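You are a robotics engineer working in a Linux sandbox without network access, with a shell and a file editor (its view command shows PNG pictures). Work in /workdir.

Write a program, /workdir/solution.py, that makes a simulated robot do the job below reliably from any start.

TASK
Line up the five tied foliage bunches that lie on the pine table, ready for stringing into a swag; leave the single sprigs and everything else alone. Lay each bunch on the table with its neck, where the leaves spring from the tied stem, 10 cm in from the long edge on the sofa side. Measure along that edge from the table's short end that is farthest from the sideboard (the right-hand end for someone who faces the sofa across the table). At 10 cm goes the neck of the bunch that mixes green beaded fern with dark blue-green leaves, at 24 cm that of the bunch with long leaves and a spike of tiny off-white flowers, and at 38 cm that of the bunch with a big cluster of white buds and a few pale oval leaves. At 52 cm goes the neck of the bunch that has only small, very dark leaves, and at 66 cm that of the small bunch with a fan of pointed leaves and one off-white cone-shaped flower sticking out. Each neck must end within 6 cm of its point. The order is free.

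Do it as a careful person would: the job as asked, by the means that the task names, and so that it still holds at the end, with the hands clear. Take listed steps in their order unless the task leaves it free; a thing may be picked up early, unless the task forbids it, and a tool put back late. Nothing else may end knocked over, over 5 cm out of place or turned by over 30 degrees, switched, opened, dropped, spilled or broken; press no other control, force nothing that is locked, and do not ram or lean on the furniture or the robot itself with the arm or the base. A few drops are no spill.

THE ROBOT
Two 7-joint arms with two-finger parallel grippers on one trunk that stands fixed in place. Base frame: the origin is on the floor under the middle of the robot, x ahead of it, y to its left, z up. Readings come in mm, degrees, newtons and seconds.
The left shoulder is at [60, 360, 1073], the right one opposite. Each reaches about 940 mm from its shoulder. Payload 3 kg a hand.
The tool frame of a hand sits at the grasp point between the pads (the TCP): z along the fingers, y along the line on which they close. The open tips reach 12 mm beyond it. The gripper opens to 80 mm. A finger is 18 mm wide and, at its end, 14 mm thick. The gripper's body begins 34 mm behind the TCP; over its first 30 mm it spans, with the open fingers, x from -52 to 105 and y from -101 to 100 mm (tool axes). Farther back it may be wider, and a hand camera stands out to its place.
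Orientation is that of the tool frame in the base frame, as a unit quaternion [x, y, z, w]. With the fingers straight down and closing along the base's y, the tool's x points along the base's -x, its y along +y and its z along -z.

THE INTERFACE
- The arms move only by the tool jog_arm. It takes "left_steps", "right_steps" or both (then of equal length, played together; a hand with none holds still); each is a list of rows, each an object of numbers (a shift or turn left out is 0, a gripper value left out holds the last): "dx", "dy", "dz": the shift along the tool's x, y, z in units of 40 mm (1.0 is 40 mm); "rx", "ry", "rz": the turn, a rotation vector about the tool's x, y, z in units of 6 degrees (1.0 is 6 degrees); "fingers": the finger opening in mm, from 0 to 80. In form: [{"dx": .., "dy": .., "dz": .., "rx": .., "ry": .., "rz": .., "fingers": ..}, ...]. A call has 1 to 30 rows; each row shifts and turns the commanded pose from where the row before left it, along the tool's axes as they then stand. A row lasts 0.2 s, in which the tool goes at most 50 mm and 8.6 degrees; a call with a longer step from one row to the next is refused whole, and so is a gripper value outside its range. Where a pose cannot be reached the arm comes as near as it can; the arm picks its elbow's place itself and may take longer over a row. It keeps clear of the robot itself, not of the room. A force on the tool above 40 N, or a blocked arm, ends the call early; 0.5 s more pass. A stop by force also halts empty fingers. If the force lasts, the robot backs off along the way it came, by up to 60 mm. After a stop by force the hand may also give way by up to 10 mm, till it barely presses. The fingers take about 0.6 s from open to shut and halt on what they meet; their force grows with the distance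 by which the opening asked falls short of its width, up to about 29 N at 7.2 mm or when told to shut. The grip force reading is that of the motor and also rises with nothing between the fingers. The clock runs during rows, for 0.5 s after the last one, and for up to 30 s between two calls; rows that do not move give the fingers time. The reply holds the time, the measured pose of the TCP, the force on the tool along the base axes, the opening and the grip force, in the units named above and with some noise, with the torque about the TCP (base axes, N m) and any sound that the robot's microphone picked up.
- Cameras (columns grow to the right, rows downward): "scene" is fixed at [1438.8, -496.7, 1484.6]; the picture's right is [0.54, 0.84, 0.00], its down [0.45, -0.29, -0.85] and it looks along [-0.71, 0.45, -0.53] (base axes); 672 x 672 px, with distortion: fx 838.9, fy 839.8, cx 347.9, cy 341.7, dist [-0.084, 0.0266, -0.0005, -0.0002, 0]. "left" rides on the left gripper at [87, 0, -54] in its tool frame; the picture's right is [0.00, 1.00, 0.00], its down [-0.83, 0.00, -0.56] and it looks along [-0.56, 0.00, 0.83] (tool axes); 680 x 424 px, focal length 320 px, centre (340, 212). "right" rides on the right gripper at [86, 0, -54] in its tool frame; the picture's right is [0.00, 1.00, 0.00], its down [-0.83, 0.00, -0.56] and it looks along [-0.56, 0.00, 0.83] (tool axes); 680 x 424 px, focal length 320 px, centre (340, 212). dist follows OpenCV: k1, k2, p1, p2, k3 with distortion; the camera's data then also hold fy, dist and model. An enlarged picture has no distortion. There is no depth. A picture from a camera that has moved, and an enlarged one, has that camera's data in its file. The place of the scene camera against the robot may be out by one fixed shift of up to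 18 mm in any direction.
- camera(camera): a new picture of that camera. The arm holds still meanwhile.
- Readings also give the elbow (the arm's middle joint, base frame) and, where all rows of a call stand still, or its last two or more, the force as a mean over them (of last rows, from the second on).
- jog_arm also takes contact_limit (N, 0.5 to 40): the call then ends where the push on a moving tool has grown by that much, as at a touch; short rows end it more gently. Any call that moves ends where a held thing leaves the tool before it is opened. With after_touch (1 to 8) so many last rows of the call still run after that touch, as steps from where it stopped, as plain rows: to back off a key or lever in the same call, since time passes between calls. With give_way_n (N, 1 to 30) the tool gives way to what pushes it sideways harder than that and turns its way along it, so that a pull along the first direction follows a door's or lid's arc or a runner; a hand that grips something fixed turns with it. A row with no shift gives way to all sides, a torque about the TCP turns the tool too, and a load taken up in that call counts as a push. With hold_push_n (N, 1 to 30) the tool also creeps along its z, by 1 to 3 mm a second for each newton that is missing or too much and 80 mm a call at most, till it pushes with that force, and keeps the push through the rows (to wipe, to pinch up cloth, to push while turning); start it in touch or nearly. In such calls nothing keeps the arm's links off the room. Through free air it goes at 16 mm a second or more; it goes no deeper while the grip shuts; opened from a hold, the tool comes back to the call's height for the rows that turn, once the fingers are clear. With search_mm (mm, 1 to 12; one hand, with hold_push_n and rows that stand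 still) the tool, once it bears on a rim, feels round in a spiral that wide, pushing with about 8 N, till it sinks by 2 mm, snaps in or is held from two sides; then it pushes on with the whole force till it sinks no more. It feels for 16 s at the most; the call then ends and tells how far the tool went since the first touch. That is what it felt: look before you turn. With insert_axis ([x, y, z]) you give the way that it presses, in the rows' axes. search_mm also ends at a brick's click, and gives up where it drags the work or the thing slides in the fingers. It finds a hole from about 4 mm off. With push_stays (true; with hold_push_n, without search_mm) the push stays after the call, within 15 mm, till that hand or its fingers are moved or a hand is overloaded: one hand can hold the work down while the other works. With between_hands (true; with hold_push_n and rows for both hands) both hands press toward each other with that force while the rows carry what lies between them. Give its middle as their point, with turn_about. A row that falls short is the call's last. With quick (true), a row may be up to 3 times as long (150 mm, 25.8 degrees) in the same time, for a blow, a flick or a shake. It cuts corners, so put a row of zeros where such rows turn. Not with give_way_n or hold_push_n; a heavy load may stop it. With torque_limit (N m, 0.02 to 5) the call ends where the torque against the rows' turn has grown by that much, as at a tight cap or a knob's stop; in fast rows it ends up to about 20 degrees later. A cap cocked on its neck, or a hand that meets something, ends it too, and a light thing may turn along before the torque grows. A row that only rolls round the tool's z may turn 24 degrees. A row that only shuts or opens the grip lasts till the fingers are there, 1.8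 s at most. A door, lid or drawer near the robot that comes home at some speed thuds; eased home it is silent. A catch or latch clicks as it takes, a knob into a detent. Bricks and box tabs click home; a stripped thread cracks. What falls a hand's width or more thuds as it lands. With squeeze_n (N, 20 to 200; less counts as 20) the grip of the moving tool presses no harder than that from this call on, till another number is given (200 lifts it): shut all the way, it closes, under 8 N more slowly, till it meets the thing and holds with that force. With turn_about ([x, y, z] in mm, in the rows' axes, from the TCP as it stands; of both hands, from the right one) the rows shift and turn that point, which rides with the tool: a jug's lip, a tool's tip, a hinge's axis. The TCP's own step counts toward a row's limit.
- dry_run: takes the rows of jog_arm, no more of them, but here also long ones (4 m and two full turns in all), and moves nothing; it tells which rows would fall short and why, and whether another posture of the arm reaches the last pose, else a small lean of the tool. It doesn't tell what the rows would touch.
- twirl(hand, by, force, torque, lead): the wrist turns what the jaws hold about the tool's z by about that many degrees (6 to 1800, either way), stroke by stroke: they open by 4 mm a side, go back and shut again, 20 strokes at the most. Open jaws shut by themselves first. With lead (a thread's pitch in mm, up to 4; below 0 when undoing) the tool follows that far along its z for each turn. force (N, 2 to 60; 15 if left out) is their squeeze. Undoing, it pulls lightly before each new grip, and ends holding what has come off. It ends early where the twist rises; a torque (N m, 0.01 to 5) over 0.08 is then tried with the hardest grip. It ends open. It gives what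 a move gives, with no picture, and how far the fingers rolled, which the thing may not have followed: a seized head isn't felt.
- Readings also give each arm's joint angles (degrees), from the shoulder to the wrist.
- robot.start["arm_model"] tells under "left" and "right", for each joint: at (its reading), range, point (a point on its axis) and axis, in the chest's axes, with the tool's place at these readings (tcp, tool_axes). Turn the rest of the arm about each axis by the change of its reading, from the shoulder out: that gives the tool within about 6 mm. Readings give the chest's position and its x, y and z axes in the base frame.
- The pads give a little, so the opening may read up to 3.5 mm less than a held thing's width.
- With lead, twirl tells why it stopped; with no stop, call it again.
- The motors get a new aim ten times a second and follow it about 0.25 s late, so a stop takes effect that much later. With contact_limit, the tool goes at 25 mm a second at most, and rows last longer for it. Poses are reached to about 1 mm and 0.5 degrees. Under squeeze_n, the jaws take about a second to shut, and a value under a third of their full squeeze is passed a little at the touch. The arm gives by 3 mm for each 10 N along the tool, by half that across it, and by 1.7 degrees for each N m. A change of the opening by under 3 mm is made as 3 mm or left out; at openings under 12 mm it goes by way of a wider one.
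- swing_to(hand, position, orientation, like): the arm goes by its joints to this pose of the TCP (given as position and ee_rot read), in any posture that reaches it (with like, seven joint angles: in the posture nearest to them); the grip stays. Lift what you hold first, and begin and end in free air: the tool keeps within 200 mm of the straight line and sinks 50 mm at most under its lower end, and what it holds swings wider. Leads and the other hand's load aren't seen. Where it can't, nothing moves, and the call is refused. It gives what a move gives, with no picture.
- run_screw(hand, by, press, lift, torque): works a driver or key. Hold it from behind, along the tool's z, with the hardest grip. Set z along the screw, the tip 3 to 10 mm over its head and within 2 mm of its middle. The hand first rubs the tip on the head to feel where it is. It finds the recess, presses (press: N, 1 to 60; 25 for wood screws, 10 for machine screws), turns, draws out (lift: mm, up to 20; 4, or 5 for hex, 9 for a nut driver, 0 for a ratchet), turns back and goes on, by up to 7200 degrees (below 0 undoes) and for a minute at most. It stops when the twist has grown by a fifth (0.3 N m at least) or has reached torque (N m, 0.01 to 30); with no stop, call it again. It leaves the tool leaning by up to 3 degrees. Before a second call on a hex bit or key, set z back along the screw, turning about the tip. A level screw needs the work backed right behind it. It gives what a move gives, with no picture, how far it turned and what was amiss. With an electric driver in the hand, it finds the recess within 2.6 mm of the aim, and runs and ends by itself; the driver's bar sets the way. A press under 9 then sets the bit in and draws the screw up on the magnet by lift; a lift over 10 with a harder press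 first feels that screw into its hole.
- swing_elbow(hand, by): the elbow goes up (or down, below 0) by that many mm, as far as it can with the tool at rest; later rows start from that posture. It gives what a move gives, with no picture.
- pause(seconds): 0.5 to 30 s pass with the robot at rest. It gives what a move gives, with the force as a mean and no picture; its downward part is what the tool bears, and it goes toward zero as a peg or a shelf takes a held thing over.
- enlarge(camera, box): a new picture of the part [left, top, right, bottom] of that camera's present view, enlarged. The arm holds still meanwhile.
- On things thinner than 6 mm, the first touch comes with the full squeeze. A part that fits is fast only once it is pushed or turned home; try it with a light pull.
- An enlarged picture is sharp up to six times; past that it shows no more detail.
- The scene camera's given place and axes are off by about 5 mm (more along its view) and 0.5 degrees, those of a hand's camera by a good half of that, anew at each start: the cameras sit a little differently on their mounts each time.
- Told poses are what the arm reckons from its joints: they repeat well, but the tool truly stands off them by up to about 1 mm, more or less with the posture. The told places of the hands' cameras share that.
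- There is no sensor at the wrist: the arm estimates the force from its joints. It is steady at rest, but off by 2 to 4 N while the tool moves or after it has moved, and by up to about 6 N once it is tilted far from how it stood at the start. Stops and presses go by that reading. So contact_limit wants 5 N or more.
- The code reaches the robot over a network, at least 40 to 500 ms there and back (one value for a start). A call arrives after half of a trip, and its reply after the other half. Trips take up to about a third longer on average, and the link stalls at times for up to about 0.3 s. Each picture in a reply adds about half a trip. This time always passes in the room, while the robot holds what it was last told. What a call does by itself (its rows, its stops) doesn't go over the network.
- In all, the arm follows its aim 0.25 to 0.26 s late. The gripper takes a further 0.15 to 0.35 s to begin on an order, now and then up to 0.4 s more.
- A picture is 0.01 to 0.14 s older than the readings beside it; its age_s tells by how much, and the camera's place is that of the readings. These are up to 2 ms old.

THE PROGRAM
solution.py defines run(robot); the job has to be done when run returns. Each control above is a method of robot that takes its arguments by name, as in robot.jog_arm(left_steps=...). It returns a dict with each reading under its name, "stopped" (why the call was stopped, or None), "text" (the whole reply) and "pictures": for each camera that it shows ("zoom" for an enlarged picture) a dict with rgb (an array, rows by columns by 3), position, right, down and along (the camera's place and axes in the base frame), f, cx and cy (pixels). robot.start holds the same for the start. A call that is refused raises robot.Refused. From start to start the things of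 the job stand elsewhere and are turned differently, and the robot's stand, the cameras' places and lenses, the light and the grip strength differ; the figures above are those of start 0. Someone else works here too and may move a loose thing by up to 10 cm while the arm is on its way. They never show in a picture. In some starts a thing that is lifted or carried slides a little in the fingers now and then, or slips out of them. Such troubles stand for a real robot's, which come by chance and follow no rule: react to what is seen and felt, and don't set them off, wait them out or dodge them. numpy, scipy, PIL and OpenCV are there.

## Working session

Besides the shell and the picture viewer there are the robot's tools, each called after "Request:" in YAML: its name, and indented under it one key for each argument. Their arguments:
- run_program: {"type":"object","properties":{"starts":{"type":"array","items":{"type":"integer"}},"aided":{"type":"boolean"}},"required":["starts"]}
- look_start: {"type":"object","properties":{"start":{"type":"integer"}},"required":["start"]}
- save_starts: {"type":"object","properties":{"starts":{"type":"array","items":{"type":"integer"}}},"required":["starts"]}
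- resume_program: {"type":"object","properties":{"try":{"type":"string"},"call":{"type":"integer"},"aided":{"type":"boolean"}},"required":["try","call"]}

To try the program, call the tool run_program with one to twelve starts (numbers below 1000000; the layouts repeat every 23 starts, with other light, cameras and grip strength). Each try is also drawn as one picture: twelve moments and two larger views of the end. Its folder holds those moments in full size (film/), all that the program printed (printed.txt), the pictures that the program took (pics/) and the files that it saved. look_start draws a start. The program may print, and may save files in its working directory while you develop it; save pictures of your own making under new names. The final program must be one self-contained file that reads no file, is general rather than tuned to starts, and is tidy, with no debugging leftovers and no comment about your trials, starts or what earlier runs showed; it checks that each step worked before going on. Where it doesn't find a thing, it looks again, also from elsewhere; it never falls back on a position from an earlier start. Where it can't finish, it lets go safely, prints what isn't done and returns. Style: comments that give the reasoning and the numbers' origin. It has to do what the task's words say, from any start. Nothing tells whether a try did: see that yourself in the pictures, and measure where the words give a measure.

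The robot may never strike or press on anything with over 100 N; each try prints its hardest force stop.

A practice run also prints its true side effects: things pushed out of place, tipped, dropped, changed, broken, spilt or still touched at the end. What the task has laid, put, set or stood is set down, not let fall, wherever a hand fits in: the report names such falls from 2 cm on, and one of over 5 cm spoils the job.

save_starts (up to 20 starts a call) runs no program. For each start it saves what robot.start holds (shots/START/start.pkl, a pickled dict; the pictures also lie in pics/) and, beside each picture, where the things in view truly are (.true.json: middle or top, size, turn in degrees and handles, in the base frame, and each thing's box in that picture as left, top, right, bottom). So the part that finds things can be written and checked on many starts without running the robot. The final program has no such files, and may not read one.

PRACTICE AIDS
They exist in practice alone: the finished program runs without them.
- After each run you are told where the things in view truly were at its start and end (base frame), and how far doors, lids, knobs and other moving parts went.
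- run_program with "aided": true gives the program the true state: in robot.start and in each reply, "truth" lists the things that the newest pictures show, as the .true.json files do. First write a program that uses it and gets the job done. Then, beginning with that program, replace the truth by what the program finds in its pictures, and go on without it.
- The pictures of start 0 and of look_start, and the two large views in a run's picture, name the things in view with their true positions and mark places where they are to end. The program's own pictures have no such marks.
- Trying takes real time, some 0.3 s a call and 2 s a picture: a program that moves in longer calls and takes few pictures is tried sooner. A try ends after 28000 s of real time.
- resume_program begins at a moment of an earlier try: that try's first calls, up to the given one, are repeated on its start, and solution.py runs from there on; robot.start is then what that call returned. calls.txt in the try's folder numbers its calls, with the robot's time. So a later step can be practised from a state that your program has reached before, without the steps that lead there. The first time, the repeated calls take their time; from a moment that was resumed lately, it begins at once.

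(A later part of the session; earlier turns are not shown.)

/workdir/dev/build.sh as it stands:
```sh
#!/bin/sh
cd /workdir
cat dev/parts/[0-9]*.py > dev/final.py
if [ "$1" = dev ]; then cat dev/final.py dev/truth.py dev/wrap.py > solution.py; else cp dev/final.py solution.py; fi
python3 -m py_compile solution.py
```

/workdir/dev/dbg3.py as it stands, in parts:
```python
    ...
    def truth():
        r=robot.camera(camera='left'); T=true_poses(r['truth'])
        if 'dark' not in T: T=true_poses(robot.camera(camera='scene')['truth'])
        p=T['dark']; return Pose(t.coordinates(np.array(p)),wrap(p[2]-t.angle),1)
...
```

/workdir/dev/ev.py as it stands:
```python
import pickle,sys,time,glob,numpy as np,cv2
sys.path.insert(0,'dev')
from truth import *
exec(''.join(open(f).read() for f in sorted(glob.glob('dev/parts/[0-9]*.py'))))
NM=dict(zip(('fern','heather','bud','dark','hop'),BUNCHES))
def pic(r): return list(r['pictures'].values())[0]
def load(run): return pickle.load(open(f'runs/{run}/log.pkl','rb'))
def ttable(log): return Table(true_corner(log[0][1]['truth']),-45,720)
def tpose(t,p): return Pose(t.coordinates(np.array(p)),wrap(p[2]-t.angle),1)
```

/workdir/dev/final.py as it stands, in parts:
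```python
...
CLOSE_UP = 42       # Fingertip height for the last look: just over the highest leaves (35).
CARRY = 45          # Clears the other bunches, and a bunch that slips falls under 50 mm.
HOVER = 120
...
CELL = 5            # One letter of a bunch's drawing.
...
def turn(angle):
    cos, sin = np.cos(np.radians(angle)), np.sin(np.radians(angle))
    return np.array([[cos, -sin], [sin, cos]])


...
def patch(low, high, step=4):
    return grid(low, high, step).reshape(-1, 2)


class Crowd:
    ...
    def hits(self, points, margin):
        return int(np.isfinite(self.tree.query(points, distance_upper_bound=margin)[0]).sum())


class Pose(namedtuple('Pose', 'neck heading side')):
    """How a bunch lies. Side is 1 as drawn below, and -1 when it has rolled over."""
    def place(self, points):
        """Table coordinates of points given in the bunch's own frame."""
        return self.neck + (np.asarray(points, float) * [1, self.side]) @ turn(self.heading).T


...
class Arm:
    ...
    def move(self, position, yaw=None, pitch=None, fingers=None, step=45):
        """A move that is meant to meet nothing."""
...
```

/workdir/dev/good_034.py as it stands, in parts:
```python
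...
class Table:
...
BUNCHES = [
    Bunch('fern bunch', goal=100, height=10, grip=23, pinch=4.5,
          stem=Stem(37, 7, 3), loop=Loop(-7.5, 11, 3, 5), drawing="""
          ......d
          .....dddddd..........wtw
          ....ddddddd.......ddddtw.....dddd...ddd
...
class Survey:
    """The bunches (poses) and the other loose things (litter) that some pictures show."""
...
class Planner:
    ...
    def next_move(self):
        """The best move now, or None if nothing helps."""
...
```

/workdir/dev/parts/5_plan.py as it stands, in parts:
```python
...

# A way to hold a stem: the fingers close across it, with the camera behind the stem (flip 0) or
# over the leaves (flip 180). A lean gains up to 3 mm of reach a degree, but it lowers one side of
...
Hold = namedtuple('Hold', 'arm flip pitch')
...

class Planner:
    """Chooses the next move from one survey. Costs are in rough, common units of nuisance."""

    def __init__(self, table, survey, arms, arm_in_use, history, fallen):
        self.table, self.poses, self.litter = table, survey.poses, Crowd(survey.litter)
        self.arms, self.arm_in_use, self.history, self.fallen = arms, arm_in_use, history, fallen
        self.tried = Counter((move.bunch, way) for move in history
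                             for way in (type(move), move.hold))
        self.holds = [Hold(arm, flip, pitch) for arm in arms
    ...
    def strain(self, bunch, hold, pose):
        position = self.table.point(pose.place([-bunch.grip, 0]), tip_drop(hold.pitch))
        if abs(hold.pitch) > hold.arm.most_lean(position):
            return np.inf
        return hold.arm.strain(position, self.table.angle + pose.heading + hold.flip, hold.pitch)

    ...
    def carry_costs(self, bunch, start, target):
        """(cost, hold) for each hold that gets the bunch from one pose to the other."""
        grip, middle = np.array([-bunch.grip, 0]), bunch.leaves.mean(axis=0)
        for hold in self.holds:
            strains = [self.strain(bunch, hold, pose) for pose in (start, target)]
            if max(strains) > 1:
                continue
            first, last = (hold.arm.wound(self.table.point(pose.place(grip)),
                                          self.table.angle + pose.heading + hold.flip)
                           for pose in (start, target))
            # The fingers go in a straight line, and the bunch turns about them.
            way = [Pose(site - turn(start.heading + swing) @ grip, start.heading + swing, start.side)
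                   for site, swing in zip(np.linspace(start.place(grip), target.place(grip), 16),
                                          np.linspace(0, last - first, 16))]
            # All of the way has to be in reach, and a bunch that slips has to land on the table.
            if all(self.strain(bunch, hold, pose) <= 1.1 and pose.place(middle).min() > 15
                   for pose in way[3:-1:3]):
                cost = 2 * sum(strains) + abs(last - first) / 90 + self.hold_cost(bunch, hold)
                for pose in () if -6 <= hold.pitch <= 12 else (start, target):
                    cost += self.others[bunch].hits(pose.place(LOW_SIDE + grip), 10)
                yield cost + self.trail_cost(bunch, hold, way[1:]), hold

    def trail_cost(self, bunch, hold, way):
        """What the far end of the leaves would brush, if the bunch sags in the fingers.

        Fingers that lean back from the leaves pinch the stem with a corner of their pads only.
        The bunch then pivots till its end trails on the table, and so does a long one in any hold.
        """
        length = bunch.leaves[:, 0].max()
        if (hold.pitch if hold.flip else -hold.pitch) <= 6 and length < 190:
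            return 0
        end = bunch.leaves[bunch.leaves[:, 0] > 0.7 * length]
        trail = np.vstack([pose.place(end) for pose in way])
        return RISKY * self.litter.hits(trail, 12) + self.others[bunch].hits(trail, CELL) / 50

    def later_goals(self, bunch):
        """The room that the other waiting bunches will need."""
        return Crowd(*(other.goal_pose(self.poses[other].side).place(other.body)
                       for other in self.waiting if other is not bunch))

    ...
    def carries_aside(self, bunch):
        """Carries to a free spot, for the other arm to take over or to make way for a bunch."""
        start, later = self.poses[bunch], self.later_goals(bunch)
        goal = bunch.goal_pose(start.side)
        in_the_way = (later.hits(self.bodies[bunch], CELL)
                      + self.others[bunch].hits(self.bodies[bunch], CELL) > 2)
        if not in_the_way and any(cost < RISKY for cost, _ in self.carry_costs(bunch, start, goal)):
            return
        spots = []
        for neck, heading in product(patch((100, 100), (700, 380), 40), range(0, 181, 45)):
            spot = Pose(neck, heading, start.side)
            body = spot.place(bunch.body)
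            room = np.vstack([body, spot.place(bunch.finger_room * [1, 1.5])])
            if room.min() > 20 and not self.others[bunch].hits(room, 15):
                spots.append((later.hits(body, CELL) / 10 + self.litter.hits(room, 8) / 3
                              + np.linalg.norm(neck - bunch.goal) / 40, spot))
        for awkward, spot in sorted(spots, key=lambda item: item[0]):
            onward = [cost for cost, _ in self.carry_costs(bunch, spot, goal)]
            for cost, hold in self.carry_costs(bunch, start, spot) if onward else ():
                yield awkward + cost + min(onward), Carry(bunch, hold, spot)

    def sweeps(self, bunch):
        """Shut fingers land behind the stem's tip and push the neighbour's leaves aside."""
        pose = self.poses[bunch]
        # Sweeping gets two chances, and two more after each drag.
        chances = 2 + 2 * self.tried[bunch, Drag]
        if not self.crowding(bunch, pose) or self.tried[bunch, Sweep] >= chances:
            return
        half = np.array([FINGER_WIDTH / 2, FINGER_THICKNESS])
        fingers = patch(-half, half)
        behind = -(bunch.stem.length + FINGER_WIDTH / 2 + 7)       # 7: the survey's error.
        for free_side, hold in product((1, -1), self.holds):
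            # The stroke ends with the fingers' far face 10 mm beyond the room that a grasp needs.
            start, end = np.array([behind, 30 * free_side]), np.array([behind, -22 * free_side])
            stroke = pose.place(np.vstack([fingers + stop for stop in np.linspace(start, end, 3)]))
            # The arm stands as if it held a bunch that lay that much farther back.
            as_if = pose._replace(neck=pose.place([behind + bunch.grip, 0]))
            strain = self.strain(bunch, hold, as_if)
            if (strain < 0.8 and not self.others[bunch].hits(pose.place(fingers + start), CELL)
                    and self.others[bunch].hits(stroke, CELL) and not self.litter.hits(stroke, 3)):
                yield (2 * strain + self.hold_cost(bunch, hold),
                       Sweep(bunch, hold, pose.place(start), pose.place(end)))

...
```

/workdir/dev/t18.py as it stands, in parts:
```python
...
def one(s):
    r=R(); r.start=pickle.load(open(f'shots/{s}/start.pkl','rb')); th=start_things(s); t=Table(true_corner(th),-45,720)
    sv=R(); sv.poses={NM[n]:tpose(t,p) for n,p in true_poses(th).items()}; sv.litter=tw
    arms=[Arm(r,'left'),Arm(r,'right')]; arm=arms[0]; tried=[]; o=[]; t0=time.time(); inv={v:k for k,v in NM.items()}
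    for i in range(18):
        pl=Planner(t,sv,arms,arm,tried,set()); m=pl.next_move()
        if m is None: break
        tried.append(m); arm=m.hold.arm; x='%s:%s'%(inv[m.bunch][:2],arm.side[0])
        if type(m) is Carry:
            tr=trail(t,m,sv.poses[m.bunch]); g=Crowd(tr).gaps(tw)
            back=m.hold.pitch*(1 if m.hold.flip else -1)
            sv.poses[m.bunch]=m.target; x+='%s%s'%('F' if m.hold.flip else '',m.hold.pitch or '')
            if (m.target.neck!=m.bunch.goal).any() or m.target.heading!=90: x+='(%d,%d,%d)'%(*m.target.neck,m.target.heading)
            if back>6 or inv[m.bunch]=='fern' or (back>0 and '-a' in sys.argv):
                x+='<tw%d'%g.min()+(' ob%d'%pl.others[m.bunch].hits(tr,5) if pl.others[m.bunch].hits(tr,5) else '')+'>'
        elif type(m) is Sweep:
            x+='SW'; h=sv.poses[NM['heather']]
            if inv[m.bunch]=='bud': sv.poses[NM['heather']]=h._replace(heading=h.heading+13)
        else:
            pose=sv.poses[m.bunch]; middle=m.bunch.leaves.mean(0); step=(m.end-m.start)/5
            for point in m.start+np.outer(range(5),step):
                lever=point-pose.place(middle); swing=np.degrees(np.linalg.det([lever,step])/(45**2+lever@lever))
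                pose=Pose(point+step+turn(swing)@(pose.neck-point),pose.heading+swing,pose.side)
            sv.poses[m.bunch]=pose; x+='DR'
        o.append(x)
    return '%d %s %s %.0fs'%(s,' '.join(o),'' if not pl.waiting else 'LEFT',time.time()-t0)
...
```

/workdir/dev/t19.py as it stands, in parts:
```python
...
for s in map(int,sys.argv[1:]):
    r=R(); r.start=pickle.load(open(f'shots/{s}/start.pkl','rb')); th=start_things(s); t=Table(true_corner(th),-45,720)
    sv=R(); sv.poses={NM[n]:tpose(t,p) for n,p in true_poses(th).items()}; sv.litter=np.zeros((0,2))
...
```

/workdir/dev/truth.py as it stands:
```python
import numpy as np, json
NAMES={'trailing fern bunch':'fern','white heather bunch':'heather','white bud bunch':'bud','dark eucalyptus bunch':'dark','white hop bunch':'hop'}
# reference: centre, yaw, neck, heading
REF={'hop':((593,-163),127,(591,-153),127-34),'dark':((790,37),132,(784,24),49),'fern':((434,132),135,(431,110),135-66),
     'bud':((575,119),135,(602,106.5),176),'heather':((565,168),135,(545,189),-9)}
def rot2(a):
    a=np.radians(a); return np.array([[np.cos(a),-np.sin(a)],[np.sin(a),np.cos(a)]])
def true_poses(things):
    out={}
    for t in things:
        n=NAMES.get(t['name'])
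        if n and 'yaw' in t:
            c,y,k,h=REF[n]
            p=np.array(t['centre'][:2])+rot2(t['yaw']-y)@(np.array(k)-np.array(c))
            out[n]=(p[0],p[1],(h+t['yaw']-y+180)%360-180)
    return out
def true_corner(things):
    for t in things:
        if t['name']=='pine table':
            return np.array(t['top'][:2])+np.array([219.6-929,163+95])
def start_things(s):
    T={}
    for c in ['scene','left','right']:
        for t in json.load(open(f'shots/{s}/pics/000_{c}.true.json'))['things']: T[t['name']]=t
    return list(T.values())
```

View /workdir/dev/v.png

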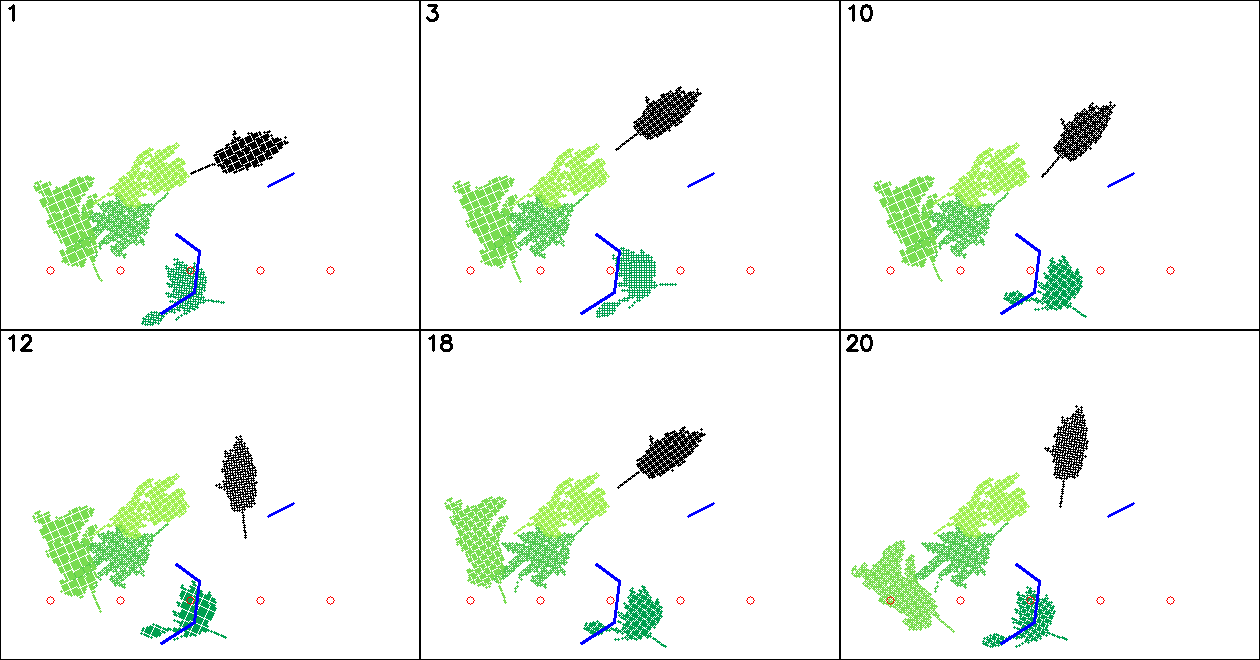

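```bash
cd /workdir && python3 - <<'E'
p='dev/parts/5_plan.py'; s=open(p).read()
old=s[s.index("# A way to hold a stem"):s.index("class Planner")]
new='''class Hold(namedtuple('Hold', 'arm flip pitch')):
    """A way to hold a stem: the fingers close across it, with the camera behind the stem (flip 0)
    or over the leaves (flip 180). A lean gains up to 3 mm of reach a degree."""

    def firm(self):
        """Leaning well back from the leaves, only the pads' corners pinch, and the bunch sags."""
        return (self.pitch if self.flip else -self.pitch) <= 6


# A lean lowers one side of the hand. These keep it above the bunch's own leaves and the table.
PITCHES = {0: range(-12, 13, 6), 180: range(0, 31, 6)}
# From the grip: where a hand that leans steeply comes lower than other bunches' leaves.
LOW_SIDE = patch((-110, -100), (-30, 100), 20)
RISKY = 1000        # The cost of a carry that may disturb litter; only a last resort.
# The three kinds of move. A target is a Pose; start and end are the fingertips' table points.
Carry = namedtuple('Carry', 'bunch hold target')
Sweep = namedtuple('Sweep', 'bunch hold start end')
Drag = namedtuple('Drag', 'bunch hold start end')


'''
s=s.replace(old,new)
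old=s[s.index("    def trail_cost"):s.index("    def later_goals")]
new='''    def trail_cost(self, bunch, hold, way):
        """What the far end of a sagging bunch would brush as it trails over the table."""
        length = bunch.leaves[:, 0].max()
        if hold.firm() and length < 190:        # The long fern sags in any hold.
            return 0
        end = bunch.leaves[bunch.leaves[:, 0] > 0.7 * length]
        trail = np.vstack([pose.place(end) for pose in way])
        return RISKY * self.litter.hits(trail, 12) + self.others[bunch].hits(trail, CELL) / 50

    def firmly_held(self, bunch, pose):
        return any(hold.firm() and self.strain(bunch, hold, pose) < 0.7 for hold in self.holds)

'''
s=s.replace(old,new)
old=s[s.index("        for awkward, spot in sorted(spots"):s.index("    def sweeps")]
new='''        for awkward, spot in spots:
            onward = [cost for cost, _ in self.carry_costs(bunch, spot, goal)]
            if self.firmly_held(bunch, spot) and not self.firmly_held(bunch, start):
                onward.append(30)       # A gain in itself, though two more carries must follow.
            for cost, hold in self.carry_costs(bunch, start, spot) if onward else ():
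                yield awkward + cost + min(onward), Carry(bunch, hold, spot)

'''
s=s.replace(old,new)
open(p,'w').write(s)
E
time python3 dev/t18.py; ls runs/*/log2.pkl | wc -l; ls runs/03*/log2.pkl; cat dev/t17.py
```

```text
0 ho:r da:l-6 bu:lSW bu:lF fe:lF<tw195> he:l  1s
1 ho:r bu:rSW bu:r6(380,100,80) fe:r<tw195> he:r da:lF(340,300,135) da:r  3s
2 ho:r fe:r(100,100,100)<tw229> da:r-6 bu:rSW bu:r he:r  1s
3 ho:r bu:rSW bu:r6 fe:r<tw195> he:r da:lF24(340,380,45)<tw132> da:l(220,340,90) da:r-6  5s
4 ho:r da:r-6 bu:rSW bu:r6 fe:r<tw195> he:r  1s
5 ho:r da:r-6 bu:rSW bu:r6 fe:r<tw195> he:r  1s
6 ho:r da:r bu:rSW bu:r6 fe:r<tw195> he:r  1s
7 ho:r bu:rSW bu:r fe:r<tw195> he:r da:l-6(460,100,45) da:r  3s
8 ho:r bu:rSW bu:r6 fe:r<tw195> he:r da:lDR da:l  8s
9 ho:r da:r bu:rSW bu:r6 fe:r<tw195> he:r  1s
10 ho:r bu:rSW bu:r6(380,100,100) fe:r<tw195> he:r da:l-6(460,100,45) da:r  3s
11 ho:r bu:rSW bu:r fe:r<tw195> he:r da:rDR da:r  8s
12 ho:r da:r-12(520,100,100)<tw14> bu:rSW bu:r6 fe:r<tw195> he:r  1s
13 ho:r bu:rSW bu:r fe:r<tw195> he:r da:lDR da:l  6s
14 ho:r da:r bu:rSW bu:r fe:r<tw195> he:r  1s
15 ho:r da:r bu:rSW bu:r fe:r<tw198> he:r  1s
16 ho:r da:r bu:rSW bu:r6 fe:r<tw195> he:r  1s
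17 ho:r da:r fe:r(100,100,100)<tw229> bu:rSW bu:r6 he:r  1s
18 ho:r bu:rSW bu:r6 he:r fe:r<tw200> da:l-6(460,100,45) da:r  4s
19 ho:r bu:rSW bu:r fe:r<tw195> he:r da:lDR da:r  5s
20 ho:r bu:rSW bu:r6 he:r fe:r<tw200> da:rF18(260,340,90)<tw175> da:r-6  3s
21 ho:r da:r bu:rSW bu:r6 fe:r<tw195> he:r  1s
22 ho:r bu:rSW bu:r6 fe:r<tw195> he:r da:lDR da:l-6  4s
42
runs/031_start1023/log2.pkl
runs/032_start1023/log2.pkl
runs/033_start54/log2.pkl
runs/033_start57/log2.pkl
runs/033_start59/log2.pkl
runs/033_start65/log2.pkl
runs/033_start68/log2.pkl
runs/036_start2002/log2.pkl
runs/036_start2004/log2.pkl
"""rectified surveys of an unaided run: t17.py run first count [u0 v0 w h]"""
import sys,glob,json,pickle,numpy as np
exec(open('dev/final.py').read()); exec(open('dev/truth.py').read())
d=sys.argv[1]; s=int(d.split('start')[-1])%23
t=Table(true_corner(start_things(s)),-45,720)
def load(f):
    j=json.load(open(f[:-4]+'.json')); p={k:np.array(v) if isinstance(v,list) else v for k,v in j.items()}; p['rgb']=cv2.imread(f)[:,:,::-1]; return p
Z=sorted(glob.glob(d+'/pics/*zoom.png')); ims=[]; lit=np.empty((0,2)); a,n=int(sys.argv[2]),int(sys.argv[3]); box=np.array(list(map(int,sys.argv[4:8])) or [280,0,460,500])
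print(len(Z)//4,'surveys')
for i in range(max(0,a-1),min(a+n,len(Z)//4)):
    pics=[load(f) for f in Z[4*i:4*i+4]]; sv=Survey(t,pics,lit); lit=sv.litter
    if i<a: continue
    k=box[2]/450; lo=box[:2]; uv=grid(lo,lo+box[2:],k); out=np.zeros(uv.shape[:2]+(3,),np.uint8)
    for q in pics:
        c,r_,_=project(q,t.point(uv,5)); h,w=q['rgb'].shape[:2]; ok=(c>1)&(c<w-1)&(r_>1)&(r_<h-1)
        out[ok]=cv2.remap(np.ascontiguousarray(q['rgb']),c.astype(np.float32),r_.astype(np.float32),1)[ok]
    for x in lit: cv2.circle(out,tuple(map(int,(x-lo)/k)),0,(255,0,0),-1)
    print(i,Z[4*i][-12:],len(lit),{b.name[:4]:(p.neck.round().tolist(),round(p.heading)) for b,p in sv.poses.items()})
    ims.append(out[::-1,:,::-1])
while len(ims)%3: ims.append(0*ims[0])
cv2.imwrite('dev/v.png',np.vstack([np.hstack(ims[i:i+3]) for i in range(0,len(ims),3)]))
real	0m18.764s
user	0m36.100s
sys	0m0.092s
```

```bash
cd /workdir && cat > dev/t20.py <<'E'
"""cache the surveys of unaided runs"""
import sys,glob,json,pickle,os,numpy as np
exec(open('dev/good_034.py').read()); exec(open('dev/truth.py').read())
def load(f):
    j=json.load(open(f[:-4]+'.json')); p={k:np.array(v) if isinstance(v,list) else v for k,v in j.items()}; p['rgb']=cv2.imread(f)[:,:,::-1]; return p
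def one(d):
    if os.path.exists(d+'/sv.pkl'): return
    s=int(d.split('start')[-1])%23
    t=Table(true_corner(start_things(s)),-45,720)
    Z=sorted(glob.glob(d+'/pics/*zoom.png')); lit=np.empty((0,2)); o=[]
    for i in range(len(Z)//4):
        sv=Survey(t,[load(f) for f in Z[4*i:4*i+4]],lit)
        if len(sv.poses)==5: lit=sv.litter
        o.append(({BUNCHES.index(b):tuple(p) for b,p in sv.poses.items()},sv.litter))
    pickle.dump(o,open(d+'/sv.pkl','wb'))
from multiprocessing import Pool
with Pool(2) as p: p.map(one,sys.argv[1:],1)
E
ls -d runs/024* runs/025* runs/030* runs/034* runs/035* | wc -l; time timeout 570 python3 dev/t20.py runs/030* runs/034* runs/035* runs/024* runs/025*; ls runs/*/sv.pkl | wc -l
```

```text
32
32
real	6m44.262s
user	12m53.193s
sys	0m11.494s
```

```bash
cd /workdir && cat > dev/t21.py <<'E'
"""old against new planner on cached surveys"""
import sys,glob,pickle,time,numpy as np
exec(open('dev/truth.py').read())
OLD={}; exec(open('dev/good_034.py').read(),OLD)
NEW={}; exec(''.join(open(f).read() for f in sorted(glob.glob('dev/parts/[0-9]*.py'))),NEW)
class R: pass
N=('fe','he','bu','da','ho')
def plan(G,s,poses,lit):
    r=R(); r.start=pickle.load(open(f'shots/{s}/start.pkl','rb')); t=G['Table'](true_corner(start_things(s)),-45,720)
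    sv=R(); sv.poses={G['BUNCHES'][k]:G['Pose'](*p) for k,p in poses.items()}; sv.litter=lit
    arms=[G['Arm'](r,'left'),G['Arm'](r,'right')]; t0=time.time()
    m=G['Planner'](t,sv,arms,arms[1],[],set()).next_move()
    if m is None: return '-',0
    x='%s:%s'%(N[G['BUNCHES'].index(m.bunch)],m.hold.arm.side[0]); k=type(m).__name__
    if k!='Carry': return x+k,time.time()-t0
    x+='%s%s'%('F' if m.hold.flip else '',m.hold.pitch or '')
    if (m.target.neck!=m.bunch.goal).any() or m.target.heading!=90: x+='(%d,%d,%d)'%(*m.target.neck,m.target.heading)
    return x,time.time()-t0
def one(f):
    s=int(f.split('start')[-1].split('/')[0])%23; o=[]; T=0
    for i,(poses,lit) in enumerate(pickle.load(open(f,'rb'))):
        (a,_),(b,t)=plan(OLD,s,poses,lit),plan(NEW,s,poses,lit); T=max(T,t)
        if a!=b: o.append('%d: %s -> %s'%(i,a,b))
    return '%s L%d %.0fs %s'%(f[5:-7],s,T,' | '.join(o))
from multiprocessing import Pool
with Pool(2) as p:
    for l in p.imap(one,sorted(glob.glob('runs/*/sv.pkl'))): print(l,flush=True)
E
time timeout 570 python3 dev/t21.py
```

```text
024_start119 L4 0s 
024_start122 L7 1s 
024_start125 L10 5s 2: da:lF24(508,100,70) -> bu:rSweep | 6: da:lF24(508,100,70) -> da:l-6(460,100,45) | 7: da:rF12(520,100,70) -> da:r-12(508,100,110)
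024_start128 L13 4s 
024_start133 L18 1s 2: da:lF24(508,100,70) -> bu:rSweep | 6: da:lF24(508,100,70) -> da:l(260,340,90) | 7: da:lF24(508,100,70) -> da:l-6(460,100,45)
024_start134 L19 4s 
025_start231 L1 1s 2: da:lF24(508,100,70) -> bu:rSweep | 8: da:lF24(508,100,70) -> da:l(260,340,90)
025_start233 L3 1s 
025_start235 L5 0s 
025_start245 L15 0s 
025_start246 L16 0s 
025_start250 L20 1s 2: da:lF24(508,100,70) -> bu:rSweep | 6: da:lF24(508,100,70) -> da:lF12(260,340,90) | 7: da:lF24(508,100,70) -> da:lF12(260,340,90)
025_start251 L21 0s 
025_start4606 L6 0s 
030_start1012 L0 0s 
030_start1014 L2 0s 
030_start1020 L8 5s 12: da:l-12 -> da:l-12(508,100,90)
030_start1023 L11 5s 
030_start1024 L12 0s 2: da:r-12 -> da:r-12(520,100,110)
030_start1034 L22 4s 11: da:lF30(532,100,80) -> da:lF30(460,380,90)
034_start2009 L8 6s 
034_start2010 L9 0s 
034_start2012 L11 5s 8: da:r-12(540,140,90) -> da:r-12(500,300,135)
034_start2015 L14 0s 
034_start2018 L17 0s 
034_start2020 L19 4s 
035_start2002 L1 1s 2: da:lF24(508,100,70) -> bu:rSweep | 6: da:lF24(508,100,70) -> da:lF(340,300,135) | 7: da:lF24(508,100,70) -> da:lF(340,300,135)
035_start2004 L3 1s 6: - -> da:lF24(340,380,45) | 7: da:lF18(260,340,90) -> da:lF18(220,380,180)
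035_start2006 L5 0s 
035_start2014 L13 4s 
035_start2021 L20 2s 2: da:lF24(508,100,70) -> bu:rSweep | 6: da:lF24(508,100,70) -> da:lF12(260,340,90) | 7: da:lF24(508,100,70) -> da:lF12(260,340,90)
035_start2023 L22 5s 
real	3m3.962s
user	5m50.078s
sys	0m1.331s
```

```bash
cd /workdir && python3 - <<'E'
p='dev/parts/5_plan.py'; s=open(p).read()
old=s[s.index("            # The fingers go in a straight line"):s.index("            # All of the way has to be")]
new='''            # The fingers go in a straight line, and the bunch turns about them.
            sites = np.linspace(start.place(grip), target.place(grip), 16)
            headings = start.heading + np.linspace(0, last - first, 16)
            way = [Pose(site - turn(heading) @ grip, heading, start.side)
                   for site, heading in zip(sites, headings)]
'''
s=s.replace(old,new)
open(p,'w').write(s)
p='dev/parts/1_head.py'; s=open(p).read()
s=s.replace("CARRY = 45          # Clears the other bunches, and a bunch that slips falls under 50 mm.","CARRY = 47          # Clears the other bunches, and a bunch that slips falls under 50 mm.")
open(p,'w').write(s)
E
sh dev/build.sh dev; awk 'length>100' dev/final.py
```

```text
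(no output)
```

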